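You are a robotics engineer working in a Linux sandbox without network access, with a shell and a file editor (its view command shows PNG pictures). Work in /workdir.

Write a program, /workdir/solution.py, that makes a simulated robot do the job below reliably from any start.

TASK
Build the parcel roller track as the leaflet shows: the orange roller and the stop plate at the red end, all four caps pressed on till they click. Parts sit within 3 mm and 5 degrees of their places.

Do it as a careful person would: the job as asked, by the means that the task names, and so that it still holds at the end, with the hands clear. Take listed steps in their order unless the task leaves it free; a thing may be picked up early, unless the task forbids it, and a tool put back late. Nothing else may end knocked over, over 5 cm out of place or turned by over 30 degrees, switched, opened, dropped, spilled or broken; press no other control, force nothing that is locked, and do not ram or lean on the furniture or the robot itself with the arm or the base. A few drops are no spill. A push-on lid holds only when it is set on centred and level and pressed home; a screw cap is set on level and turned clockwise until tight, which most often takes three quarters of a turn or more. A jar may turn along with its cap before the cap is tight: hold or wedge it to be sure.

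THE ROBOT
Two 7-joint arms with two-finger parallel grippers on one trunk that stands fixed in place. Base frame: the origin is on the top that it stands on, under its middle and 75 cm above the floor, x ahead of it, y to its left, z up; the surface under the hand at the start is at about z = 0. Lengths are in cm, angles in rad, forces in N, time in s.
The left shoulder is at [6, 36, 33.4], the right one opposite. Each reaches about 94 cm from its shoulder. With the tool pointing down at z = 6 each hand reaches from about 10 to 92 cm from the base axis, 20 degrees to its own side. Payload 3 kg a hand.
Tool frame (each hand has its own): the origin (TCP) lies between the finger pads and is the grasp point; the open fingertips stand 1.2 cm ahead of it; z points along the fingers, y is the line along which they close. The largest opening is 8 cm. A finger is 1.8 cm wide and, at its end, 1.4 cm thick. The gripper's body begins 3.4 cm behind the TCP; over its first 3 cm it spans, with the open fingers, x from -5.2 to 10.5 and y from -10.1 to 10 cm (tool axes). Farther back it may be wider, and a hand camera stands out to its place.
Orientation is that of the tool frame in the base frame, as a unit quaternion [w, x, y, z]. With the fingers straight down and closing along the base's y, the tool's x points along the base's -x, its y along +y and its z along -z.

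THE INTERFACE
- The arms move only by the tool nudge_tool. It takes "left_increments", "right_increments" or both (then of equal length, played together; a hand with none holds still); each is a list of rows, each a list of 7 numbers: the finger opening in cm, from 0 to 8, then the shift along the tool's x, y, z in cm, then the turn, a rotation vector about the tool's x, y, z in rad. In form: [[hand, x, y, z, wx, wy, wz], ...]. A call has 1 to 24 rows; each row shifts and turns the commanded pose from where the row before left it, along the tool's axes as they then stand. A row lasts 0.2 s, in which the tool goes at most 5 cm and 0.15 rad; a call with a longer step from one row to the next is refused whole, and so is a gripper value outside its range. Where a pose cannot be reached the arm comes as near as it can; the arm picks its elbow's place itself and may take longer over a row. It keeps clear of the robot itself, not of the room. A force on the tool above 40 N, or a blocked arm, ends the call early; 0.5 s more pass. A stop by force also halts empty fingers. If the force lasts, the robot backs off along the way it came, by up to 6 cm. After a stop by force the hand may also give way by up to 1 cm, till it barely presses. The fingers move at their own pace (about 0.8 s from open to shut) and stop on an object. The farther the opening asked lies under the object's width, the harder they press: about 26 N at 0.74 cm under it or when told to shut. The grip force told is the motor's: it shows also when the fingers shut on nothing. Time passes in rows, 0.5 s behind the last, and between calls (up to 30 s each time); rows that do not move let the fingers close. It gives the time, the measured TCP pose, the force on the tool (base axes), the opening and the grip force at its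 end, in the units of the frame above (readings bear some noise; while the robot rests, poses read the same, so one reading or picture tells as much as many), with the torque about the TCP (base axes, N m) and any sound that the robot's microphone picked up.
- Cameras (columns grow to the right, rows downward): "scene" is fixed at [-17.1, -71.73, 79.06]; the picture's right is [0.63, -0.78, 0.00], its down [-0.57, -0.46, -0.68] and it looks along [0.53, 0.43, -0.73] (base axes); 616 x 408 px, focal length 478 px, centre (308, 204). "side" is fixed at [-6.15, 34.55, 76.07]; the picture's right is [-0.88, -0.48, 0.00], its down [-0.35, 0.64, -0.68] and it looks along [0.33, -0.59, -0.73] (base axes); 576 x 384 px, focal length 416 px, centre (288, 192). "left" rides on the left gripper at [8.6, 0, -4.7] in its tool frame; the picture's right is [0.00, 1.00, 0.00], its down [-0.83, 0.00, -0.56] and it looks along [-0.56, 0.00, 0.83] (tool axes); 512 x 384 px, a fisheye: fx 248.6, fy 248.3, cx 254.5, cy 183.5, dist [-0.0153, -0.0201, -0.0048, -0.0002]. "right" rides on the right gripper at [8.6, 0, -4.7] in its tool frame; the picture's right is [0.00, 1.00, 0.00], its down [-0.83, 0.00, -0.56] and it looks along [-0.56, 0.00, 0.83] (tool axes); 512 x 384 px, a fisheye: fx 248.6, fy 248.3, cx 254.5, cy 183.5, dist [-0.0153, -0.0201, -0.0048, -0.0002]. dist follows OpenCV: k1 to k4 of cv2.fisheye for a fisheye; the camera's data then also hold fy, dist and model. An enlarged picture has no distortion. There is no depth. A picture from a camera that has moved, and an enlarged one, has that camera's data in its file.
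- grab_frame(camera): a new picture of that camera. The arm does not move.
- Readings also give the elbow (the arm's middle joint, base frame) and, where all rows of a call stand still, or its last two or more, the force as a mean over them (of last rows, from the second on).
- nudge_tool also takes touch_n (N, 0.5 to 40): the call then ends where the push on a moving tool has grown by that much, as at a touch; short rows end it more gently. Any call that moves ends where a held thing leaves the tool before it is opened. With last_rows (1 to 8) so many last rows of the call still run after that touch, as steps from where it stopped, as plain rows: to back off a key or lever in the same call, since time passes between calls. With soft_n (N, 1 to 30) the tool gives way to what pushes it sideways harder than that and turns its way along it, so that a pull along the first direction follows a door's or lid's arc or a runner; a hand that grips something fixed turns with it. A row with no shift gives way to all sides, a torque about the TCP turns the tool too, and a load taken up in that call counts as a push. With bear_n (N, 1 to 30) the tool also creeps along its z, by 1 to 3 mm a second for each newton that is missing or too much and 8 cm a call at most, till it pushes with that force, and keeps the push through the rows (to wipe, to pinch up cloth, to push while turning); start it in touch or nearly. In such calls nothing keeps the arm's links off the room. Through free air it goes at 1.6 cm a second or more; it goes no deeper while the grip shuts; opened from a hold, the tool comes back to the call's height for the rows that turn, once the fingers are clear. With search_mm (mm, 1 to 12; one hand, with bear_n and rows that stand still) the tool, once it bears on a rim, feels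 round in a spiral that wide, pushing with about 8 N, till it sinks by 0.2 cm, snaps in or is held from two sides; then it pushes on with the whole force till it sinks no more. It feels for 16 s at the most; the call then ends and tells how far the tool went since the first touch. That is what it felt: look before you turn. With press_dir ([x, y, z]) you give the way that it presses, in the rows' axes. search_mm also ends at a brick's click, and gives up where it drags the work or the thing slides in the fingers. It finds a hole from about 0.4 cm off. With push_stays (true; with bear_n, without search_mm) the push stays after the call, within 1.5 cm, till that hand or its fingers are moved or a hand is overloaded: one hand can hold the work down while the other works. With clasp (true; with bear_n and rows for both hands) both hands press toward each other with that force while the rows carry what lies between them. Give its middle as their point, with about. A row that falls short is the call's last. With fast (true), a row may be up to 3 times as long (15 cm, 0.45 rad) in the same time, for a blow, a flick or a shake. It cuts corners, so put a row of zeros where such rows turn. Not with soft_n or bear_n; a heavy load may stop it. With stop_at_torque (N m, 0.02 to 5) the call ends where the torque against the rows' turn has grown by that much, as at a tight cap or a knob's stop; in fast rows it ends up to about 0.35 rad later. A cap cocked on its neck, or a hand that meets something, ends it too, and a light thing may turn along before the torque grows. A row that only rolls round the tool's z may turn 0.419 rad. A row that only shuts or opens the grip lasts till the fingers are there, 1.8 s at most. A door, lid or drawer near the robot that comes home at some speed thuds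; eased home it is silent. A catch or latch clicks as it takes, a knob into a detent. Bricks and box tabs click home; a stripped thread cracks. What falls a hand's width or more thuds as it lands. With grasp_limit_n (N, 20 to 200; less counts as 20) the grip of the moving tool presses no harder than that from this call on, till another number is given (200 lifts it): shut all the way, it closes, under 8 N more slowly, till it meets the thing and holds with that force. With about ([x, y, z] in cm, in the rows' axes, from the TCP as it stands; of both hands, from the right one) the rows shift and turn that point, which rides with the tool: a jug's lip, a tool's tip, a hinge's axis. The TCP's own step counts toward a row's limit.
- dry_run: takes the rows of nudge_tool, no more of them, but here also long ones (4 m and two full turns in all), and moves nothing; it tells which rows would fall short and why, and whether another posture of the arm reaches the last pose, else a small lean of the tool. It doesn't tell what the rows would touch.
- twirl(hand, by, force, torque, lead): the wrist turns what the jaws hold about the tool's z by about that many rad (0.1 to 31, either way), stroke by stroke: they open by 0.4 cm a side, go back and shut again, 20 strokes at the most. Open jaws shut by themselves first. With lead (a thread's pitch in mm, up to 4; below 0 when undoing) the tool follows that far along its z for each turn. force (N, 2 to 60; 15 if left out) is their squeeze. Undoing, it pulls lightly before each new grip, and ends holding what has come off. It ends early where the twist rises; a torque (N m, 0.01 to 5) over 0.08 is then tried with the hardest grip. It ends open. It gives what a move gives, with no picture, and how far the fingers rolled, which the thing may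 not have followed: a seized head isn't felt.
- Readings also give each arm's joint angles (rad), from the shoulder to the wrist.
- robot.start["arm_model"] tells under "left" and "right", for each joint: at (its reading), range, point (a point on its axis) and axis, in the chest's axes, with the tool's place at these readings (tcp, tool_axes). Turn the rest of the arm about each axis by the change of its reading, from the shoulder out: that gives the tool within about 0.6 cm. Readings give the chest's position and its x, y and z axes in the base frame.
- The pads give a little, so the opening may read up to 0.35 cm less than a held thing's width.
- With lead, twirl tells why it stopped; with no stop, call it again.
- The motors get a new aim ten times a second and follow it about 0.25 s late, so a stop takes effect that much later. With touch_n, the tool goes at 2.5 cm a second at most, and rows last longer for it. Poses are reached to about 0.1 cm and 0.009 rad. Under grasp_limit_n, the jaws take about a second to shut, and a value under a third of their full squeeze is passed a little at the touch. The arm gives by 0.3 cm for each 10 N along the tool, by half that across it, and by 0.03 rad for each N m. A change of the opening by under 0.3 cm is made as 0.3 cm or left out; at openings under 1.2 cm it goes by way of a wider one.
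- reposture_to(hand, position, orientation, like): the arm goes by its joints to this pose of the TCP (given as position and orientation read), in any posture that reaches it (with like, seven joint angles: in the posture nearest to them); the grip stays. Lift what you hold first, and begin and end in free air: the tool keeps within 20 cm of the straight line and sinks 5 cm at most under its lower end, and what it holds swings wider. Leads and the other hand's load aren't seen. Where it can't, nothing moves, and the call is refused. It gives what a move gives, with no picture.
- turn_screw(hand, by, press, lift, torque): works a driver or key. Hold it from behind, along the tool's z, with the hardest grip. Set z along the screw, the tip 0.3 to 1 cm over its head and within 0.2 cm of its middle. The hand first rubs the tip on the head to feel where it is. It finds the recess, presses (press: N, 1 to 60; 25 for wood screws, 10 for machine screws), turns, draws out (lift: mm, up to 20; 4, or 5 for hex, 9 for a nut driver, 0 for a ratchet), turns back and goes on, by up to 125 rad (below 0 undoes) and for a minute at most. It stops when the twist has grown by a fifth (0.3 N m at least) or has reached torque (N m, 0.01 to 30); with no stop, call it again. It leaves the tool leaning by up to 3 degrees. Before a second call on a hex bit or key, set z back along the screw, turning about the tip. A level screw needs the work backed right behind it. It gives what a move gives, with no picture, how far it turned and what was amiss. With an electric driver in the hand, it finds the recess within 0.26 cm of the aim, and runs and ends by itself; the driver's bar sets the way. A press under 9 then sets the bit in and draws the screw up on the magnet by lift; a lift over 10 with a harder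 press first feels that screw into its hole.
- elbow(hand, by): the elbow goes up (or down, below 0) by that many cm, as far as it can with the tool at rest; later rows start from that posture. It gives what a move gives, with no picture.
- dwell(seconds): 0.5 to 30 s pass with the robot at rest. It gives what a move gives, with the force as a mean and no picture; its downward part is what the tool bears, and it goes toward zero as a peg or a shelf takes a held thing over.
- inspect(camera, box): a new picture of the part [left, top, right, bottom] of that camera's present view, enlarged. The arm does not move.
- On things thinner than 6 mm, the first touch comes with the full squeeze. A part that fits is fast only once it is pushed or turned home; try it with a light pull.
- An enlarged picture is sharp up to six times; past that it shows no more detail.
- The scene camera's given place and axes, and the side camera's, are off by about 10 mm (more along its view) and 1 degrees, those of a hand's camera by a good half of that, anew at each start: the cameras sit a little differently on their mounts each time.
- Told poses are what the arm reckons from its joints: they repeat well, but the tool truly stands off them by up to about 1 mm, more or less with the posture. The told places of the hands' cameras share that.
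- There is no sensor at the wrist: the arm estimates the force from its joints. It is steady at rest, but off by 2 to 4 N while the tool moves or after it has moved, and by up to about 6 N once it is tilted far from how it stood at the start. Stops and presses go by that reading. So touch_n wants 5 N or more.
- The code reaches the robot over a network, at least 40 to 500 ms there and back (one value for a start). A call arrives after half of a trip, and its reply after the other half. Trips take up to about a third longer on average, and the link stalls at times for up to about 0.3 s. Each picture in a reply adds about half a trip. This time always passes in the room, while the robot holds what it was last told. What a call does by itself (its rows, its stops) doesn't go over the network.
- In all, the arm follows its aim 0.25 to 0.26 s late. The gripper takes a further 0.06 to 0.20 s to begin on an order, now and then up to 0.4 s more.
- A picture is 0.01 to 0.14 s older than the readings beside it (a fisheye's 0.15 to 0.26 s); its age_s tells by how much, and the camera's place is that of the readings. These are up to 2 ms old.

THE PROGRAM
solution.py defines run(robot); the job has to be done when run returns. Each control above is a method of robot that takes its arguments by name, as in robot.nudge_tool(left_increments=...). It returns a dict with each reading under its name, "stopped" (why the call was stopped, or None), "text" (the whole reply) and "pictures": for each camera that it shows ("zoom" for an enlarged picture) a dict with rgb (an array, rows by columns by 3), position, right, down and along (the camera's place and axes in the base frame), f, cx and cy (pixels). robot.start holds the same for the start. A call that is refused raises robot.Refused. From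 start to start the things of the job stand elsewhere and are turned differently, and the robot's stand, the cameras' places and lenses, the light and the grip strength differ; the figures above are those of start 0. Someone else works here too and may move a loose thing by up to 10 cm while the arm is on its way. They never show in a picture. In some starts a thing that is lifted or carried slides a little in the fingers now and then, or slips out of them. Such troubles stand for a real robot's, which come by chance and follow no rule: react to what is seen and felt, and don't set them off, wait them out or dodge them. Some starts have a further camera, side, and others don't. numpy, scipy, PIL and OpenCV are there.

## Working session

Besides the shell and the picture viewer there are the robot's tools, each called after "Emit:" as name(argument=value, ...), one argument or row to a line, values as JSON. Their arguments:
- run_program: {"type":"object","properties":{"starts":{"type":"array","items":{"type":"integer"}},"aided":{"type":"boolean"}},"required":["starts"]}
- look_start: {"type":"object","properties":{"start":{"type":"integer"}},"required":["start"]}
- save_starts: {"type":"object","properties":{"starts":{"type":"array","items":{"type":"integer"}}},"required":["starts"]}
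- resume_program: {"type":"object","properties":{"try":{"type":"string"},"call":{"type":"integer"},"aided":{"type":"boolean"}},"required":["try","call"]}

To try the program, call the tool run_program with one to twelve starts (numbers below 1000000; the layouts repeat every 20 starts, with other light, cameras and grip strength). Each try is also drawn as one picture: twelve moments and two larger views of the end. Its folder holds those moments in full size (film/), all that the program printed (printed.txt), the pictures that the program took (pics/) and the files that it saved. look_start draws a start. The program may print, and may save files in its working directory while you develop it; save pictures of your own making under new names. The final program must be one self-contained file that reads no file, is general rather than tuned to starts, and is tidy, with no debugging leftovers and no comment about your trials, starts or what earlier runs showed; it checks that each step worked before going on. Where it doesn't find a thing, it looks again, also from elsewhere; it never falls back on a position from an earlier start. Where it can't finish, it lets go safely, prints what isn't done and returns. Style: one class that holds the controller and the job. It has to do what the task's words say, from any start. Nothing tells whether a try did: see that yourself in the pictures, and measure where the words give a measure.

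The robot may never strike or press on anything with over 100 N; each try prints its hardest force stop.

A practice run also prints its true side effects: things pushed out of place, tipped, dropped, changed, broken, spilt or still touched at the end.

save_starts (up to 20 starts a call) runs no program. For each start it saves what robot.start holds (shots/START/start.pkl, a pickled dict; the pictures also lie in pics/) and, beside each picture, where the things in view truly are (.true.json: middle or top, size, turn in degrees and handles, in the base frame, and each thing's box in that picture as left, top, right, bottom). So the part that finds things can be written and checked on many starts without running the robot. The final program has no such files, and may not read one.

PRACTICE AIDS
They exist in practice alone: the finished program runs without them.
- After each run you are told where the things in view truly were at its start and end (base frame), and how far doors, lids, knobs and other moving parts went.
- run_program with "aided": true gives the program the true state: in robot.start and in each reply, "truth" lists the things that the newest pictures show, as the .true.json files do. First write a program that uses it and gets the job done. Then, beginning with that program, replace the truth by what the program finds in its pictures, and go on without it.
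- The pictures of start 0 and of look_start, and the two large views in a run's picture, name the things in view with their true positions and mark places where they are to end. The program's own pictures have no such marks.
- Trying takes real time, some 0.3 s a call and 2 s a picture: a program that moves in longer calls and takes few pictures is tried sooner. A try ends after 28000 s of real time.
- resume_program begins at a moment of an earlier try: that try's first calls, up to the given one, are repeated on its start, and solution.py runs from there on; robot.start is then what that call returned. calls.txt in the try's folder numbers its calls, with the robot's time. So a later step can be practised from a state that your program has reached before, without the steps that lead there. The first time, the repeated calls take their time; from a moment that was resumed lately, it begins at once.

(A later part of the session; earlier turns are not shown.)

```bash
cd /workdir && ls && wc -l src/*.py && cat mk.sh && cat src/a_geo.py
```

```text
ba1.py
cal.pkl
cal0.npy
cal0.pkl
cal6.pkl
cal_s0.pkl
ctx.sh
fd2.py
fd3.py
fitdim.py
kin.py
lg.sh
lib0.py
lib1.py
m1.py
m2.py
m3.py
m4.py
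main.py
mk.sh
mont.py
o1.txt
o2.txt
ob.py
off.py
old
pics
pr.sh
rp.py
runs
shots
solution.py
src
start0
t.py
t1.py
t10.py
t11.py
t12.py
t13.py
t14.py
t15.py
t2.py
t3.py
t4.py
t5.py
t6.py
t7.py
t8.py
t9.py
tfind.py
v
vt.py
  351 src/a_geo.py
  252 src/b_vis.py
  287 src/c_find.py
 1028 src/d_job.py
   86 src/z_dev.py
 2004 total
#!/bin/bash
cd /workdir; cat src/a_geo.py src/b_vis.py src/c_find.py src/d_job.py > main.py; if [ "$1" = final ]; then cp main.py solution.py; else cat main.py src/z_dev.py > solution.py; fi; python -c "
import time;t=time.time();import solution;print('import',round(time.time()-t,1))"
"""Builds the parcel roller track with both arms and their hand cameras.

Every part has a small model made of convex pieces. A part is found by its colour and then
located by fitting the model's edges to the pictures. The same models serve to choose grips
and paths that keep the hand clear. Lengths are in cm and poses are 4 x 4 matrices.
"""
import re
from contextlib import suppress
from functools import lru_cache
from itertools import combinations, islice, product
from types import SimpleNamespace as Record

import cv2
import numpy as np
from scipy.ndimage import map_coordinates
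from scipy.optimize import least_squares
from scipy.spatial import ConvexHull
from scipy.spatial.transform import Rotation


# ---------------------------------------------------------------------------------- poses

def motion(step):
    """The pose for a shift and a rotation vector, given as six numbers."""
    pose = np.eye(4)
    pose[:3, 3] = step[:3]
    pose[:3, :3] = Rotation.from_rotvec(step[3:6]).as_matrix()
    return pose


def step_of(pose):
    return np.r_[pose[:3, 3], Rotation.from_matrix(pose[:3, :3]).as_rotvec()]


def shift(x=0.0, y=0.0, z=0.0):
    pose = np.eye(4)
    pose[:3, 3] = x, y, z
    return pose


def turn(axis, degrees):
    return motion(np.r_[0, 0, 0, np.eye(3)["xyz".index(axis)] * np.radians(degrees)])


def inverse(pose):
    return np.linalg.inv(pose)


def apply(pose, points):
    return np.asarray(points, float) @ pose[:3, :3].T + pose[:3, 3]


def place_of(pose):
    return pose[:3, 3].copy()


def heading(pose):
    """The direction of a pose's x axis seen from above, in degrees."""
    return np.degrees(np.arctan2(pose[1, 0], pose[0, 0]))


def gap(first, second):
    """The distance and the angle (rad) between two poses."""
    step = step_of(inverse(first) @ second)
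    return np.linalg.norm(step[:3]), np.linalg.norm(step[3:])


def blend(first, second, share):
    """The pose that lies a share of the straight way from one pose to another."""
    return first @ motion(step_of(inverse(first) @ second) * share)


def raised(pose, height):
    return shift(z=height) @ pose


def hand_pose(point, yaw=0.0, pitch=0.0, roll=0.0):
    """A tool pose; with no angles the fingers point down and close along y."""
    return shift(*point) @ turn("z", yaw) @ turn("y", pitch) @ turn("x", roll) @ turn("y", 180)


def steps_along(poses):
    return [step_of(inverse(a) @ b) for a, b in zip(poses, poses[1:])]


def rows(arm, steps):
    """The argument of nudge_tool or dry_run that moves an arm by these steps."""
    return {arm.side + "_increments": [[float(arm.jaws), *map(float, step)] for step in steps]}


def easiest_yaw(arm, hand):
    """The yaw at which the arm's last joint is in the middle of its range."""
    x, y, _ = place_of(hand) - arm.shoulder
    return np.degrees(np.arctan2(y, x)) + 45 * arm.mirror


def hand_angles(arm, hand):
    """Yaw, pitch and roll of a tool pose; the yaw runs through the range of the wrist."""
    yaw, pitch, roll = Rotation.from_matrix((hand @ turn("y", 180))[:3, :3]).as_euler("ZYX", degrees=True)
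    middle = easiest_yaw(arm, hand)
    return np.array([middle + (yaw - middle + 180) % 360 - 180, pitch, roll])


def strain(arm, hand):
    """A cost for poses that fold the arm tightly, stretch it or twist its wrist far."""
    axis = hand[:3, 2]
    to_wrist = place_of(hand) - 21 * axis - arm.shoulder
    lengthwise = to_wrist @ axis
    span = np.hypot(np.linalg.norm(to_wrist - lengthwise * axis) - 8.8, lengthwise)
    twist = abs(hand_angles(arm, hand)[0] - easiest_yaw(arm, hand))
    return (0.3 * max(0.0, 24 - span) ** 2 + 0.02 * max(0.0, span - 60) ** 2 + 20 * (span > 71)
            + (max(0.0, twist - 95) / 35) ** 2)


# --------------------------------------------------------------------------------- shapes

def piece(corners, colour=None):
    """A convex piece: its corners and the planes of its faces."""
    corners = np.array(corners, float)
    planes = ConvexHull(corners).equations
    _, distinct = np.unique(np.round(planes, 4) + 0.0, axis=0, return_index=True)
    return Record(corners=corners, planes=planes[distinct], colour=colour)


def box(xs, ys, zs, colour=None):
    return piece(list(product(xs, ys, zs)), colour)


def circle(radius, sides=24):
    angles = 2 * np.pi * (np.arange(sides) + 0.5) / sides
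    radius = radius * (1 + np.pi ** 2 / (3 * sides ** 2))
    return np.c_[radius * np.cos(angles), radius * np.sin(angles)]


def post(x, y, rings, colour=None, sides=24):
    """An upright round piece through rings of (height, radius)."""
    return piece([(x + a, y + b, z) for z, r in rings for a, b in circle(r, sides)], colour)


def rod(length, radius, bevel, colour=None, sides=24):
    """A round piece along the x axis with bevelled ends."""
    rings = (length / 2 - bevel, radius), (length / 2, radius - bevel)
    return piece([(end * x, a, b) for end in (-1, 1) for x, r in rings for a, b in circle(r, sides)],
                 colour)


def depth_in(solid, points):
    """How far points lie outside a piece; below zero inside."""
    return (points @ solid.planes[:, :3].T + solid.planes[:, 3]).max(axis=1)


def along(start, end, spacing, least=1):
    count = max(least, int(np.ceil(np.linalg.norm(end - start) / spacing)))
    points = start + ((np.arange(count) + 0.5) / count)[:, None] * (end - start)
    return points, (end - start) / np.linalg.norm(end - start)


def make_shape(pieces, marks=(), spacing=0.2, least=1):
    """Samples the outer edges of the pieces and of the marks (outline, normal, colour)."""
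    rows = []
    for solid in pieces:
        on_face = np.abs(solid.planes[:, :3] @ solid.corners.T + solid.planes[:, 3:]) < 1e-4
        for a, b in combinations(range(len(on_face)), 2):
            ends = solid.corners[on_face[a] & on_face[b]]
            if len(ends) != 2:
                continue
            points, tangent = along(ends[0], ends[1], spacing, least)
            one, two = solid.planes[a, :3], solid.planes[b, :3]
            for other in pieces:
                for lift in (0.02 * one - 0.01 * two, 0.02 * two - 0.01 * one):
                    if other is not solid:
                        points = points[depth_in(other, points + lift) > 0]
            rows += [(p, tangent, one, two, one + two, one @ two < 0.86, solid.colour or "")
                     for p in points]
    for outline, normal, colour in marks:
        outline = np.array(outline, float)
        for start, end in zip(outline, np.roll(outline, -1, axis=0)):
            points, tangent = along(start, end, spacing)
            outward = np.cross(tangent, normal)
            rows += [(p, tangent, normal, normal, outward, True, colour) for p in points]
    names = "points", "tangents", "one", "two", "outward", "sharp", "colours"
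    corners = np.vstack([solid.corners for solid in pieces])
    low, high = corners.min(axis=0), corners.max(axis=0)
    shape = Record(pieces=pieces, bounds=box(*zip(low, high)), middle=(low + high) / 2,
                   radius=np.linalg.norm(high - low) / 2,
                   **{name: np.array(column) for name, column in zip(names, zip(*rows))})
    sparse = np.unique(np.round(shape.points / 0.4), axis=0, return_index=True)[1]
    shape.probes = np.vstack([corners, shape.points[sparse]])
    return shape


RAIL_GAP = 5.85         # from the middle of the bed to each row of pins
PIN_REACH = 13.4        # from the middle of a rail to each hole
PIN_TOP = 6.2           # above the bed
BED_THICKNESS = 0.8
SLOTS = (-11.6, -8.6, -4.3, 0.0, 4.3, 8.6, 11.6)
UP = np.array([0.0, 0.0, 1.0])


def holes(z):
    """The two holes of a rail or bar, as marks on its face at that height."""
    side = np.sign(z)
    return [([(x + a, side * b, z) for a, b in circle(0.395, 16)], side * UP, "")
            for x in (-PIN_REACH, PIN_REACH)]


def bed_shape():
    """The origin is the middle of the top, and x points to the red end."""
    pieces = [box((-15.5, 15.5), (-7.56, 7.56), (-BED_THICKNESS, 0), "grey")]
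    for x, y in product((-PIN_REACH, PIN_REACH), (-RAIL_GAP, RAIL_GAP)):
        pieces.append(post(x, y, [(0, 0.3), (PIN_TOP - 0.4, 0.3), (PIN_TOP, 0.15)], sides=16))
    arrow = [(6.09, 0), (2.39, 2.05), (2.39, 0.585), (-6, 0.585), (-6, -0.585), (2.39, -0.585),
             (2.39, -2.05)]
    patch = [(12.22, -4.61), (15.03, -4.61), (15.03, 4.61), (12.22, 4.61)]
    return make_shape(pieces, [([(x, y, 0) for x, y in arrow], UP, "grey"),
                               ([(x, y, 0) for x, y in patch], UP, "red")])


def rail_shape():
    pieces = [box((-14.3, 14.3), (-0.7, 0.7), (-1.4, 0.2), "metal")]
    walls = [-14.3] + [slot + side for slot in SLOTS for side in (-0.38, 0.38)] + [14.3]
    for a, b in zip(walls[::2], walls[1::2]):
        top = (a + 0.11 * (a > -14), b - 0.11 * (b < 14))
        outline = [(a, 0.2), (b, 0.2), (top[0], 1.4), (top[1], 1.4)]
        outline += [(x, 1.12) for x in (a, b) if abs(x) < 14]
        pieces.append(piece([(x, y, z) for x, z in outline for y in (-0.7, 0.7)], "metal"))
    return make_shape(pieces, holes(1.4) + holes(-1.4))


def bar_shape():
    return make_shape([box((-14.3, 14.3), (-0.7, 0.7), (-1.1, 1.1), "yellow")],
                      holes(1.1) + holes(-1.1))


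def roller_shape(colour):
    return make_shape([rod(10, 1.25, 0.15, colour), rod(12.8, 0.3, 0.09, sides=12)])


def plate_shape():
    return make_shape([box((-4.97, 4.97), (-0.3, 0.3), (-3.1, 3.07), "red"),
                       box((-6.4, 6.4), (-0.3, 0.3), (-1.4, -0.44), "red")], spacing=0.3, least=18)


def ramp_shape():
    """The low side is at -y."""
    outline = [(-2.1, -1.55), (2.1, -1.55), (2.1, 1.55), (0.6, 1.55), (-2.1, -0.15)]
    return make_shape([piece([(x, y, z) for x in (-5, 5) for y, z in outline], "green"),
                       box((-6.4, 6.4), (0.8, 1.4), (0.17, 1.11), "green")])


def cap_shape():
    return make_shape([post(0, 0, [(-0.85, 1.0), (0.63, 1.0), (0.85, 0.35)], "black")])


def stand_shape(reach, half_width, side, bottom):
    """The four wooden blocks between which a part waits, in the frame of that part."""
    return make_shape([box((x - half_width, x + half_width), (0.37 * way, side * way), (bottom, bottom + 2.1))
                       for x in (-reach, reach) for way in (-1, 1)], spacing=0.4)


def leaflet_shape():
    """A card that leans back toward +y from its foot along the x axis."""
    outline = [(0, 0), (0.5, 0), (14.6, 26.5), (15.1, 26.5)]
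    return make_shape([piece([(x, y, z) for x in (-21, 21) for y, z in outline], "grey")],
                      spacing=0.5)


@lru_cache(maxsize=None)
def finger_shape(opening):
    """Both fingers, in the tool frame."""
    pieces, inner = [], opening / 2
    root = (0.1, -0.6), (1.5, -0.6), (2.6, -2.4), (2.6, -3.4), (0.1, -3.4)
    for side in (-1, 1):
        pieces.append(box((-0.9, 0.9), (side * inner, side * (inner + 1.4)), (-0.6, 1.2)))
        pieces.append(piece([(x, side * (inner + y), z) for x in (-1.05, 1.05) for y, z in root]))
    return make_shape(pieces, spacing=0.4)


PALM = make_shape([piece([(x * w, y, z) for x in (-1, 1) for y in (-10.1, 10.1)
                          for w, z in ((1.9, -3.4), (2.4, -7), (3.2, -10))]),
                   box((-5.2, -2), (-1.4, 1.4), (-10, -4.7))], spacing=0.8)
WRIST = make_shape([box((2, 10.5), (-1.8, 1.8), (-9, -3.4)),
                    post(0, 0, [(-10, 4.5), (-13, 6), (-17, 5), (-28, 5)], sides=12)], spacing=1.5)
GROUND = make_shape([box((-90, 90), (-60, 60), (-9, 0))], spacing=20)


def thing(shape, pose, **more):
    return Record(shape=shape, pose=pose, **more)


def among(item, items):
    return any(item is other for other in items)


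def lowest(item):
    return apply(item.pose, item.shape.probes)[:, 2].min()


def crosses(solid, starts, rays, grow):
    outside = starts @ solid.planes[:, :3].T + solid.planes[:, 3] - grow
    rate = rays @ solid.planes[:, :3].T + 1e-9
    share = -outside / rate
    return np.where(rate < 0, share, 0).max(axis=1) < np.where(rate > 0, share, 1).min(axis=1)


def hidden(eye, points, things, grow):
    """Which points lie behind the things, each grown by a margin."""
    result = np.zeros(len(points), bool)
    for item in things:
        back = inverse(item.pose)
        starts = apply(back, points)
        rays = apply(back, eye) - starts
        near = np.flatnonzero(crosses(item.shape.bounds, starts, rays, grow))
        for solid in item.shape.pieces if len(near) else ():
            result[near] |= crosses(solid, starts[near], rays[near], grow)
    return result


def gripper(hand, opening):
    return [thing(finger_shape(round(opening, 1)), hand), thing(PALM, hand)]


def whole_hand(hand, opening):
    return gripper(hand, opening) + [thing(WRIST, hand)]


def clearance(first, second, enough):
    """The distance between two things, or `enough` if it is more than that."""
    apart = np.linalg.norm(apply(first.pose, first.shape.middle) - apply(second.pose, second.shape.middle))
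    least = enough
    if apart < first.shape.radius + second.shape.radius + enough:
        for a, b in ((first, second), (second, first)):
            points = apply(inverse(b.pose) @ a.pose, a.shape.probes)
            points = points[depth_in(b.shape.bounds, points) < least]
            if len(points):
                least = min(least, *(depth_in(solid, points).min() for solid in b.shape.pieces))
    return least


BLOCKED = 100.0


def crowding(movers, obstacles, wanted=1.0, least=0.08):
    """A cost for coming near things; BLOCKED or more if they would touch."""
    cost = 0.0
    for mover, obstacle in product(movers, obstacles):
        room = clearance(mover, obstacle, wanted)
        if room < least:
            return BLOCKED
        cost += 2 * (1 - room / wanted) ** 2
    return cost
```

```bash
cd /workdir && cat src/b_vis.py
```

```text
# ------------------------------------------------------------------------------- pictures

# Colour classes in log chromaticity: direction (degrees), its tolerance, least strength.
HUES = {"red": (-10, 18, 0.55), "orange": (-49, 15, 0.65), "yellow": (-79, 14, 0.68),
        "green": (-149, 22, 0.33), "blue": (135, 25, 0.3)}


def chroma(rgb):
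    logs = np.log(rgb + 4)
    return np.stack([logs[..., 0] - logs[..., 1], logs[..., 2] - logs[..., 1]], axis=-1)


def white_of(rgb):
    """The colour of white things (gripper, paper) in a picture."""
    pixels = rgb.reshape(-1, 3)
    pixels = pixels[pixels.max(axis=1) < 250]
    least = pixels.min(axis=1)
    return np.median(pixels[least > np.percentile(least, 93)], axis=0)


def ramp_up(value, middle, width):
    return np.clip(0.5 + (value - middle) / width, 0, 1)


def likeness(rgb, colour, white):
    """How well pixels match a colour class, from 0 to 1."""
    tint = chroma(rgb) - chroma(white)
    strength = np.linalg.norm(tint, axis=-1)
    if colour in HUES:
        direction, tolerance, least = HUES[colour]
        angle = np.degrees(np.arctan2(tint[..., 1], tint[..., 0]))
        off = np.abs((angle - direction + 180) % 360 - 180)
        return ramp_up(strength, least, 0.2) * ramp_up(-off, -tolerance, 10)
    plain = ramp_up(tint[..., 1], -0.14, 0.12) * ramp_up(-strength, -0.33, 0.12)
    light = rgb.mean(axis=-1) / white.mean()
    if colour == "bright":
        return plain * ramp_up(light, 0.52, 0.14)
    if colour == "black":
        return ramp_up(tint[..., 1], -0.2, 0.12) * ramp_up(-strength, -0.33, 0.12) \
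            * ramp_up(-light, -0.36, 0.14)
    return plain


def make_view(picture, arm, hand, opening):
    """A picture with its camera pose, corrected for how the camera sits on its mount."""
    told = np.eye(4)
    told[:3] = np.array([picture[key] for key in ("right", "down", "along", "position")]).T
    told[:3, :3] = Rotation.from_matrix(told[:3, :3]).as_matrix()
    told = arm.offset @ told
    rgb = cv2.GaussianBlur(np.asarray(picture["rgb"], np.float32), (0, 0), 0.8)
    return Record(rgb=rgb, told=told, pose=told @ arm.mount, gripper=gripper(hand, opening),
                  focal=np.array([picture["f"], picture.get("fy", picture["f"])]),
                  centre=np.array([picture["cx"], picture["cy"]]),
                  bend=picture["dist"] if picture.get("model") == "fisheye" else None,
                  white=white_of(rgb) if arm.white is None else arm.white)


def project(view, points, pose=None):
    local = apply(inverse(view.pose if pose is None else pose), points)
    if view.bend is None:
        flat = local[:, :2] / np.maximum(local[:, 2:], 1e-3)
    else:
        radius = np.linalg.norm(local[:, :2], axis=1) + 1e-9
        angle = np.arctan2(radius, local[:, 2])
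        bent = angle * np.polyval([*view.bend[::-1], 1], np.minimum(angle, 1.3) ** 2)
        flat = local[:, :2] * (bent / radius)[:, None]
    return view.centre + view.focal * flat


def in_picture(view, pixels, border=4):
    height, width = view.rgb.shape[:2]
    inside = ((pixels >= border) & (pixels < np.array([width, height]) - border)).all(axis=1)
    if view.bend is not None:
        inside &= np.linalg.norm(pixels - view.centre, axis=1) < 0.98 * view.focal[0]
    return inside


def colours_at(view, pixels):
    """Samples the picture at a two-dimensional array of pixel places."""
    return cv2.remap(view.rgb, pixels.astype(np.float32), None, cv2.INTER_LINEAR,
                     borderMode=cv2.BORDER_REPLICATE)


def visible_edges(view, body, others, limit=450):
    """Edge samples of the body that the view shows: outlines, creases and marks."""
    eye = place_of(view.pose)
    found = []
    for item in body:
        shape, axes = item.shape, item.pose[:3, :3].T
        sight = apply(inverse(item.pose), eye) - shape.points
        sight /= np.linalg.norm(sight, axis=1, keepdims=True)
        one, two = (shape.one * sight).sum(axis=1), (shape.two * sight).sum(axis=1)
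        outline = (one > 0) != (two > 0)
        keep = outline | (shape.sharp & (one > 0.1) & (two > 0.1))
        outward = shape.outward
        if "metal" in shape.colours:    # its sides mirror what is around, so only tops count
            first, second = shape.one @ axes[:, 2] > 0.7, shape.two @ axes[:, 2] > 0.7
            keep = outline = (first & (one > 0.1)) | (second & (two > 0.1))
            outward = np.where((first != second)[:, None],
                               np.where(first[:, None], shape.two, shape.one), outward)
        found.append((apply(item.pose, shape.points[keep]), shape.tangents[keep] @ axes,
                      outward[keep] @ axes, shape.colours[keep], outline[keep], shape.sharp[keep]))
    points, tangents, outward, colours, outline, sharp = map(np.concatenate, zip(*found))
    pixels = project(view, points)
    keep = np.flatnonzero(in_picture(view, pixels))
    keep = keep[~hidden(eye, points[keep], body, -0.02)]
    keep = keep[~hidden(eye, points[keep], [*view.gripper, *others], 0.08)]
    if len(keep) > limit:
        keep = keep[np.linspace(0, len(keep) - 1, limit).astype(int)]
    points, pixels = points[keep], pixels[keep]
    slopes = np.stack([project(view, points + 0.01 * axis) - pixels for axis in np.eye(3)], 2) / 0.01
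    run = np.einsum("nij,nj->ni", slopes, tangents[keep])
    normals = np.c_[-run[:, 1], run[:, 0]] / (np.linalg.norm(run, axis=1, keepdims=True) + 1e-9)
    pull = np.einsum("ni,nij->nj", normals, slopes)
    side = np.where((pull * outward[keep]).sum(axis=1) < 0, -1, 1)[:, None]
    sheen = 0.3 * np.linalg.norm(pull, axis=1) * ~sharp[keep]   # round rims mirror what is near
    return Record(points=points, pixels=pixels, normals=normals * side, pull=pull * side,
                  colours=colours[keep], outline=outline[keep], inset=np.maximum(2.5, sheen))


def edge_candidates(view, edges, reach, count=4):
    """The likeliest edges along each sample's normal: their offsets (px) and weights."""
    def sample(distances):
        line = edges.pixels[:, None] + distances[..., None] * edges.normals[:, None]
        aside = 1.2 * edges.normals[:, None, ::-1] * [-1, 1]
        return sum(colours_at(view, line + k * aside) for k in (-1, 0, 1)) / 3

    steps = np.arange(-np.ceil(reach) - 3, np.ceil(reach) + 3.1, 0.5)
    profile, inside = sample(steps), sample(steps[6:-6] - edges.inset[:, None])
    contrast = np.linalg.norm(profile[:, 4:] - profile[:, :-4], axis=2)
    before, here, after = contrast[:, 3:-5], contrast[:, 4:-4], contrast[:, 5:-3]
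    weights = here ** 2 / (here ** 2 + (5 + 0.06 * profile[:, 6:-6].mean(axis=2)) ** 2)
    weights *= (here > before) & (here >= after) & (weights > 0.15)
    for colour in set(edges.colours) - {""}:
        rows = edges.colours == colour
        weights[rows] *= 0.15 + 0.85 * likeness(inside[rows], colour, view.white)
    offsets = steps[6:-6] + 0.25 * (before - after) / np.minimum(before - 2 * here + after, -1e-6)
    best = np.argsort(-weights, axis=1)[:, :count]
    weights = np.take_along_axis(weights, best, 1)
    return np.take_along_axis(offsets, best, 1) * (weights > 0), weights


def consensus(rates, offsets, weights, prior, starts, blurs):
    """Climbs from each start to the step that most edges agree on; returns the best one."""
    def agreement(steps, blur):
        misses = offsets - (steps @ rates.T)[:, :, None]
        return weights * np.exp(-0.5 * (misses / blur) ** 2)

    def merit(steps, blur):
        votes = np.log(agreement(steps, blur).max(axis=2) + 0.15).sum(axis=1)
        return votes - ((steps - prior) ** 2).sum(axis=1)

    steps = starts[np.argsort(-merit(starts, blurs[0]))[:24]]
    for blur in blurs:
        agree = agreement(steps, blur)
        total = (agree.sum(axis=2) + 0.15) * max(1.0, blur) ** 2
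        normal = (rates.T * (agree.sum(axis=2) / total)[:, None]) @ rates + np.eye(len(prior))
        right = ((agree * offsets).sum(axis=2) / total) @ rates + prior
        steps = np.linalg.solve(normal, right[:, :, None])[:, :, 0]
    best = np.argmax(merit(steps, blurs[-1]))
    return steps[best], agreement(steps[best:best + 1], blurs[-1])[0]


def doubled(points, pixels, normals):
    """Which samples were matched to the same bit of an edge as a far one of the same model."""
    apart = pixels[:, None] - pixels
    same = (np.linalg.norm(apart, axis=2) < 5) & (np.abs((apart * normals[:, None]).sum(axis=2)) < 1.5)
    return (same & (np.linalg.norm(points[:, None] - points, axis=2) > 1)).any(axis=1)


def fit(views, body, others, spread, frame=None):
    """Moves a rigid group of things so that its edges meet those in the views.

    `spread` tells how uncertain the pose is, as shifts and turns in the axes of `frame`
    (by default the base axes at the first thing). The result holds the correcting motion,
    the first thing's new pose, the share of edges that were found and the matches.
    """
    frame = shift(*place_of(body[0].pose)) if frame is None else frame
    scale = np.r_[spread, 0.25]                 # the last one: outlines seem grown by blur (px)
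    random = np.random.default_rng(0)
    state, result = np.zeros(7), Record(move=np.eye(4), pose=body[0].pose, support=0.0, merit=0)
    for wide in (1.0, 0.3, 0.0):
        moved = [thing(item.shape, result.move @ item.pose) for item in body]
        pivot = apply(result.move, place_of(frame))
        found = []
        for view in views:
            edges = visible_edges(view, moved, others)
            if len(edges.points) < 8:
                continue
            rates = np.c_[edges.pull @ frame[:3, :3],
                          np.cross(edges.points - pivot, edges.pull) @ frame[:3, :3],
                          edges.outline] * scale
            reach = min(2.2 * wide * np.percentile(np.linalg.norm(rates, axis=1), 90), 40) + 3
            offsets, weights = edge_candidates(view, edges, reach)
            offsets -= (edges.outline * state[6] * scale[6])[:, None]
            found.append(Record(view=view, edges=edges, rates=rates, offsets=offsets,
                                weights=weights, reach=reach))
        if not found:
            return result
        rates, offsets, weights = (np.vstack([getattr(f, key) for f in found])
                                   for key in ("rates", "offsets", "weights"))
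        starts = wide * random.normal(size=(int(400 * wide) + 1, 7))
        starts[0] = 0
        first = max(1.2, np.mean([f.reach for f in found]) / 6)
        blurs = np.r_[np.geomspace(first, 1.0, 8), 0.8, 0.8]
        step, agree = consensus(rates, offsets, weights, -state, starts, blurs)
        state += step
        matched = apply(inverse(result.pose), np.vstack([f.edges.points for f in found]))
        result.move = frame @ motion(state[:6] * scale[:6]) @ inverse(frame)
        result.pose = result.move @ body[0].pose
    outline = np.concatenate([f.edges.outline for f in found])
    offset = np.take_along_axis(offsets, agree.argmax(axis=1)[:, None], 1) + \
        (outline * state[6] * scale[6])[:, None]
    normals = np.vstack([f.edges.normals for f in found])
    good = agree.max(axis=1) > 0.15
    pixels = np.vstack([f.edges.pixels for f in found]) + offset * normals
    result.matches = Record(points=matched[good], pixels=pixels[good], normals=normals[good])
    result.support = good[outline].mean() if outline.any() else 0.0
    source = np.concatenate([np.full(len(f.rates), k) for k, f in enumerate(found)])
    twice = sum(doubled(*(values[good & (source == k)] for values in (matched, pixels, normals))).sum()
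                for k in range(len(found)))
    result.merit = int(good.sum() - (~good & outline).sum() - twice / 2)
    return result


def clear_best(fits):
    """The best of some fits, where a later one has to be clearly better than an earlier one."""
    best = fits[0]
    for other in fits[1:]:
        if other.merit > best.merit + 0.04 * abs(best.merit) + 2:
            best = other
    return best


def calibrate(views, matches, bed_pose):
    """Finds how the camera sits on its mount, and where the bed lies, from several views."""
    wobble = np.array([0.04, 0.04, 0.04, 0.001, 0.001, 0.001])   # of the told poses
    spread = np.r_[0.6, 0.6, 0.6, 0.02, 0.02, 0.02, 2, 2, 0.1, 0.005, 0.005, 0.1]

    def misses(state):
        mount, bed = motion(state[:6] * spread[:6]), bed_pose @ motion(state[6:12] * spread[6:])
        rows = []
        for view, match, error in zip(views, matches, state[12:].reshape(-1, 6)):
            pixels = project(view, apply(bed, match.points), view.told @ mount @ motion(error * wobble))
            miss = ((pixels - match.pixels) * match.normals).sum(axis=1)
            rows.append(miss / (1 + miss ** 2) ** 0.25)
        return np.concatenate([*rows, state])

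    state = least_squares(misses, np.zeros(12 + 6 * len(views)), method="lm").x
    return motion(state[:6] * spread[:6]), bed_pose @ motion(state[6:12] * spread[6:])
```

```bash
cd /workdir && cat src/c_find.py
```

```text
# ----------------------------------------------------------------------------------- parts

SAME = [np.eye(4)]
END_FOR_END = [np.eye(4), turn("z", 180)]
ROLLED = [flip @ turn("x", angle) for angle in (0, -20, 20) for flip in END_FOR_END]
SPUN = [turn("z", angle) for angle in range(0, 360, 10)]
ON_SIDE, OVERTURNED = turn("x", 90), turn("x", 180)
PAD_MIDDLE = 0.3        # ahead of the TCP
FINGER_TIP = 1.2


def side_grips(width, offsets, heights, pitches, leans=(0,), frame=np.eye(4)):
    """Grips across the y axis of a frame on a part; the first choices cost least.

    `take` is the tool's pose in the part's frame when the fingers close, `span` apart. They
    may lean then; the part lines up with the pads, and the tool holds it at the pose `hold`.
    """
    grips = []
    for x, z, pitch, lean in product(offsets, heights, pitches, leans):
        at, angled = frame @ shift(x, 0, z), hand_pose((0, 0, 0), 0, pitch) @ shift(z=-PAD_MIDDLE)
        cost = 0.06 * x ** 2 + 2 * abs(z - heights[0]) + 0.04 * abs(pitch - pitches[0])
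        grips.append(Record(cost=cost + 0.15 * abs(lean), pitch=pitch, width=width,
                            span=width + 0.025 * abs(lean), hold=at @ angled,
                            take=at @ turn("x", lean) @ angled))
    return grips


def fallen_grips(rest, width, height, offsets, pitches, leans=(0, 10, -10)):
    """Grips on a part that lies turned by `rest`, with the finger tips just over the ground."""
    grips = []
    for flip, pitch in product(END_FOR_END, pitches):
        tips = 0.9 * (np.cos(np.radians(pitch)) + abs(np.sin(np.radians(pitch))))
        deep = tips + max(0.15 - height / 2, height / 2 - 1.9)
        heights = (deep, deep + 0.35) if height > 1 else (deep,)
        grips += side_grips(width, offsets, heights, (pitch,), leans, inverse(rest) @ flip)
    return grips


def ramp_grips(depth):
    """One finger tip takes the low face over the given depth, the other pad the high one."""
    def pose(x, yaw, lean):
        tip = (0.55 + depth) * np.cos(np.radians(lean)) - 2.1 * np.sin(np.radians(lean))
        return shift(x, 0, 0.4) @ turn("x", lean) @ hand_pose((0, 0, FINGER_TIP - tip), yaw)

    return [Record(cost=0.1 * x ** 2 + 0.15 * lean - 3 * (depth - 0.6), pitch=0, width=4.2,
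                   span=4.2 * np.cos(np.radians(lean)) + 2.3 * np.sin(np.radians(lean)),
                   hold=pose(x, yaw, 0), take=pose(x, yaw, lean))
            for x, yaw, lean in product(np.arange(-3.5, 3.6, 0.7), (0, 180), range(0, 25, 3))]


def kind(name, shape, colour, block, twins=SAME, grips=(), spare_grips=(), falls=(), entry=0.0,
         drop=0.0, round_about="", top=(0, 0), stand=None, lift=0.0):
    """Describes a kind of part.

    `block` is the length, width and height that it shows, `twins` are the turns that leave it
    unchanged, and `falls` those in which it may come to lie. `grips` serve to put it in its
    seat, `spare_grips` only to move it. It meets the track at the height `entry` over its
    seat, is guided well enough to be let go at the height `drop`, and can be pressed on at the
    place `top`. At first it may wait in a `stand`, which holds it `lift` over the board.
    """
    return Record(name=name, shape=shape, colour=colour, block=block, twins=twins, grips=grips,
                  spare_grips=spare_grips, rests=[np.eye(4), *falls], entry=entry, drop=drop,
                  top=(*top, block[2] / 2), stand=stand, lift=lift,
                  turns_that_show=np.array([axis != round_about for axis in "xyz"]))


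def roller_kind(colour):
    return kind(colour + " roller", roller_shape(colour), colour, (10, 2.2, 2.5), ROLLED,
                side_grips(2.5, (0, 1, -1, 2, -2), (0.1, 0.35, 0.6), (32, 35, 28, 22, 12)),
                side_grips(2.5, (0, 2, 4, -2, -4), (0.35, 0.7), (20, 0, 40)),
                entry=2.15, round_about="x", stand=stand_shape(5.8, 0.3, 3.3, -1.5), lift=0.25)


LONG_OFFSETS = (0, 1.5, -1.5, 2.3, -2.3, 3.2, -3.2, 4.5, -4.5)
END_OFFSETS = (6, -6, 8, 10, 12, 13.4)
BED = kind("bed", bed_shape(), "grey", (31, 15.1, BED_THICKNESS))
LEAFLET = kind("leaflet", leaflet_shape(), "grey", (42, 5, 0.2))
RAIL = kind("rail", rail_shape(), "metal", (28.6, 1.4, 2.8), END_FOR_END,
            side_grips(1.4, LONG_OFFSETS, (0.6, 0.85), (33, 36, 29, 24)),
            side_grips(1.4, END_OFFSETS, (0.2,), (30, 10))
            + fallen_grips(ON_SIDE, 2.8, 1.4, (2.15, 6.4, 10.1), (25, 5))
            + fallen_grips(OVERTURNED, 1.4, 2.8, (2.15, 6.4, 10.1), (25, 5)),
            [ON_SIDE, OVERTURNED], PIN_TOP, top=(2.15, 0))
BAR = kind("guide bar", bar_shape(), "yellow", (28.6, 1.4, 2.2), END_FOR_END,
           side_grips(1.4, LONG_OFFSETS[:-2], (0.4, 0.6), (33, 36, 29, 24)),
           side_grips(1.4, END_OFFSETS, (0.4,), (30, 10))
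           + fallen_grips(ON_SIDE, 2.2, 1.4, (3, 6, 9, 12), (25, 5)),
           [ON_SIDE], PIN_TOP - 2.8)
BLUE_ROLLER, ORANGE_ROLLER = roller_kind("blue"), roller_kind("orange")
PLATE = kind("stop plate", plate_shape(), "red", (10, 0.7, 6.2), END_FOR_END,
             side_grips(0.6, (0, 1, 2, 3), (2.3, 2.6), (28, 33, 22), (0, 4, -4, 8, -8)),
             fallen_grips(ON_SIDE, 6.2, 0.6, (2, 3.6), (0, 10), (0,)),
             [ON_SIDE], 2.8, stand=stand_shape(3.4, 0.45, 1.2, -3.3), lift=0.2)
RAMP = kind("ramp", ramp_shape(), "green", (10, 4.2, 3.1), SAME, ramp_grips(0.6),
            ramp_grips(1.1) + fallen_grips(turn("x", -90), 3.1, 4.2, (2, 3.6), (20, 0), (0,))
            + fallen_grips(OVERTURNED, 4.2, 3.1, (2, 3.6), (20, 0), (0, 10, -10, 20, -20)),
            [turn("x", -90), turn("x", 148)], 2.8, 2.4, top=(0, 0.7))
CAP = kind("cap", cap_shape(), "black", (1.8, 1.8, 1.7), SPUN,
           side_grips(2.0, (0,), (0.6,), (30, 22, 37, 44, 49, 10, 0, -8)),
           fallen_grips(turn("y", 90), 2.0, 2.0, (0,), (-9, 45, 15), (0,))
           + fallen_grips(OVERTURNED, 2.0, 1.7, (0,), (-9, 45), (0,)),
           [turn("y", 90), OVERTURNED], 1.2, 0.45, "z")
KINDS = PLATE, RAMP, BAR, RAIL, BLUE_ROLLER, ORANGE_ROLLER, CAP
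LONG = RAIL, BAR


def steps_of_leaflet(near):
    """Each part and its seat in the bed's frame, in the order of the leaflet.

    `near` is the sign of the side that lies toward the robot.
    """
    rows = near * RAIL_GAP, -near * RAIL_GAP
    across = turn("z", -90)
    steps = [(RAIL, shift(0, y, 1.4)) for y in rows]
    steps += [(ORANGE_ROLLER, shift(SLOTS[5], 0, 1.9) @ across)]
    steps += [(BLUE_ROLLER, shift(x, 0, 1.9) @ across) for x in SLOTS[4:0:-1]]
    steps += [(RAMP, shift(SLOTS[0] - 1.1, 0, 1.55) @ across)]
    steps += [(PLATE, shift(SLOTS[6], 0, 3.1) @ across)]
    steps += [(BAR, shift(0, y, 3.9)) for y in rows]
    steps += [(CAP, shift(x, y, 5.85)) for y in rows for x in (PIN_REACH, -PIN_REACH)]
    return [Record(kind=part, seat=seat, part=None) for part, seat in steps]


def misfit(part_kind, pose, goal):
    """How far the ends of a part are from where they should be, in the goal's axes."""
    high = part_kind.shape.bounds.corners.max(axis=0)
    ends = np.outer((-1, 1), (0, 0, high[2]) if part_kind is CAP else (high[0], 0, 0))
    return np.abs(apply(inverse(goal) @ pose, ends) - ends).max(axis=0)


def levelled(part_kind, pose):
    """The pose of a round part, turned about its axis so that its y axis lies level."""
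    if part_kind.turns_that_show.all():
        return pose
    axis = "xyz"[np.argmin(part_kind.turns_that_show)]
    spun = [pose @ turn(axis, angle) for angle in range(0, 360, 2)]
    return min(spun, key=lambda pose: abs(pose[2, 1]) - 0.01 * pose[2, 2])


# ------------------------------------------------------------------------------ searching

SEARCH_AREA = (4.0, 60.0, -84.0, 36.0)      # x from, to, y from, to
CELL = 0.25
LAYER = 0.5


def evidence(views, colour, levels, blockers, lookalikes=(), area=SEARCH_AREA):
    """A map from above of where a block between two levels could have the given colour.

    A view tells nothing where it shows a blocker before the place or a lookalike behind it.
    """
    xs, ys = np.meshgrid(np.arange(*area[:2], CELL), np.arange(*area[2:], CELL))
    total, weight = np.full(xs.shape, 0.003), np.full(xs.shape, 0.01)
    for view in views:
        eye, match, known = place_of(view.pose), np.ones(xs.shape), np.ones(xs.shape)
        for z in levels:
            points = np.stack([xs, ys, np.full(xs.shape, z)], axis=2)
            pixels = project(view, points.reshape(-1, 3))
            known *= in_picture(view, pixels).reshape(xs.shape)
            rgb = colours_at(view, pixels.reshape(*xs.shape, 2))
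            match = np.minimum(match, likeness(rgb, colour, view.white))
        coarse = points[1::2, 1::2]
        covered = hidden(eye, coarse.reshape(-1, 3), [*view.gripper, *blockers], 0.2)
        covered |= hidden(eye, 2 * coarse.reshape(-1, 3) - eye, lookalikes, 0.2)
        known *= cv2.resize(np.float32(covered.reshape(coarse.shape[:2])), xs.shape[::-1]) < 0.1
        known *= (25 / np.linalg.norm(points - eye, axis=2)) ** 3
        total += known * match
        weight += known
    return np.float32(total / weight), xs, ys


def block_places(views, colour, size, floor, blockers, count):
    """The likeliest poses of a coloured block that lies on a level."""
    length, width, height = size
    levels = floor + height * np.array([1.0] if colour == "metal" else [0.8, 0.2])
    shown, xs, ys = evidence(views, colour, levels, blockers)
    half = np.ceil((np.hypot(length, width) / 2 + 1.5) / CELL)
    across, down = np.meshgrid(*[np.arange(-half, half + 1) * CELL] * 2)
    best, angles = np.full(shown.shape, -1.0), np.zeros(shown.shape)
    for angle in np.arange(0, np.pi, 1.0 / length):
        a = np.abs(across * np.cos(angle) + down * np.sin(angle)) - length / 2
        b = np.abs(down * np.cos(angle) - across * np.sin(angle)) - width / 2
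        inside = ramp_up(-np.maximum(a, b), 0, CELL)
        ring = np.abs(np.maximum(a, b) - 0.8) < 0.5
        score = cv2.filter2D(shown, -1, inside / inside.sum() - 0.8 * ring / ring.sum())
        angles[score > best] = angle
        best = np.maximum(best, score)
    places = []
    while len(places) < count and best.max() > 0.25:
        at = np.unravel_index(np.argmax(best), best.shape)
        pose = shift(xs[at], ys[at], floor + height / 2) @ turn("z", np.degrees(angles[at]))
        places.append(pose)
        local = np.abs(apply(inverse(pose), np.stack([xs, ys, 0 * xs], axis=2)))
        best[(local[..., 0] < 0.7 * length + 0.3) & (local[..., 1] < width / 2 + 0.9)] = -1
    return places


def colour_probes(part_kind, rest, random):
    """Points of a lying part that show its colour, and points round it that do not."""
    corners = apply(rest, part_kind.shape.bounds.corners)
    low, high = corners.min(axis=0), corners.max(axis=0)
    points = random.uniform(low - (1.3, 1.3, 0), high + (1.3, 1.3, 0), (6000, 3))
    depth = np.min([depth_in(solid, apply(inverse(rest), points))
                    for solid in part_kind.shape.pieces if solid.colour], axis=0)
    inner = points[(depth < 0) & (depth > -0.3)][:90]
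    outer = points[(depth > 0.6) & (depth < 1.3)][:90]
    if part_kind.colour == "metal":
        inner[:, 2] = outer[:, 2] = high[2]
    return inner, outer, low[2]


def likely_poses(views, part_kind, others, area=SEARCH_AREA):
    """Poses in which a part, lying in any way, fills the places that show its colour.

    Gives a few for each way to rest, with their scores, the best first.
    """
    colour = "bright" if part_kind.colour == "metal" else part_kind.colour
    lookalikes = [item for item in others if item.shape is part_kind.shape]
    lookalikes += [item for item in others if colour == "bright" and item.shape is LEAFLET.shape]
    volume = np.stack([evidence(views, colour, [z], others, lookalikes, area)[0].T
                       for z in np.arange(0, 10, LAYER)], axis=2)
    origin, cell = np.array([area[0], area[2], 0]), np.array([CELL, CELL, LAYER])
    random = np.random.default_rng(0)
    chance = np.float64(volume.ravel()) ** 6 + 1e-12
    length = part_kind.block[0]
    found = []
    for rest in part_kind.rests:
        inner, outer, bottom = colour_probes(part_kind, rest, random)

        def score(places, turns):
            def mean(points):
                cells = (places[:, None] + points @ turns.inv().as_matrix() - origin) / cell
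                values = map_coordinates(volume, cells.reshape(-1, 3).T, order=1)
                return values.reshape(len(places), -1).mean(axis=1)

            tilt = 1 - turns.as_matrix()[:, 2, 2]
            sunk = np.maximum(0, -0.1 - places[:, 2] - bottom)
            return mean(inner) - 0.6 * mean(outer) - 0.01 * places[:, 2] - 0.3 * tilt - sunk

        count = 12000
        tilts = random.normal(size=(count, 3)) * (0.2, min(0.2, 2 / length), 0)
        turns = Rotation.from_rotvec(np.outer(random.uniform(0, 2 * np.pi, count), UP)) \
            * Rotation.from_rotvec(tilts)
        seeds = np.unravel_index(random.choice(len(chance), count, p=chance / chance.sum()), volume.shape)
        places = origin + np.transpose(seeds) * cell - turns.apply(random.choice(inner, count))
        best = np.argsort(-score(places, turns))[:150]
        places, quaternions = places[best], turns[best].as_quat()
        scores = score(places, Rotation.from_quat(quaternions))
        for size in np.geomspace(1.0, 0.08, 90):
            turns = Rotation.from_quat(quaternions)
            steps = size * random.normal(size=(len(places), 6)) * (random.random((len(places), 6)) < 0.4)
            new_places = places + turns.apply(steps[:, :3] * (0.4 + 0.1 * length, 0.6, 0.8))
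            new_turns = turns * Rotation.from_rotvec(steps[:, 3:] * (0.2, 1 / length, 1 / length))
            new_scores = score(new_places, new_turns)
            better = new_scores > scores
            places[better], scores[better] = new_places[better], new_scores[better]
            quaternions[better] = new_turns.as_quat()[better]
        for _ in range(4):
            k = np.argmax(scores)
            pose = motion(np.r_[places[k], Rotation.from_quat(quaternions[k]).as_rotvec()])
            found.append(Record(score=scores[k], pose=pose @ rest))
            same_way = Rotation.from_quat(quaternions).apply((1, 0, 0)) @ pose[:3, 0] > 0.8
            scores[(np.linalg.norm(places - places[k], axis=1) < 1 + 0.15 * length) & same_way] = -1
    return sorted((guess for guess in found if guess.score > 0.15), key=lambda guess: -guess.score)


def fit_freely(views, part_kind, guesses, others):
    """Fits a part from each of some rough poses; gives the results, the best first."""
    length, fits = part_kind.block[0], []
    spread = np.array([0.3, 0.3, 0.3, 0.12, min(0.2, 0.5 / length), min(0.2, 0.5 / length)])
    if part_kind is CAP:
        spread[3:] = 0.2
    spread[3:] *= part_kind.turns_that_show + 0.001
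    for pose in guesses:
        for share in (1.0, 0.4):
            found = fit(views, [thing(part_kind.shape, pose)], others, share * spread, pose)
            pose = found.pose
        fits.append(found)
    return sorted(fits, key=lambda found: -found.merit)[:3]


def best_views(views, point, count):
    """The views that show a point from nearest."""
    showing = [view for view in views if in_picture(view, project(view, [point]), 15)[0]]
    return sorted(showing, key=lambda view: np.linalg.norm(place_of(view.pose) - point))[:count]
```

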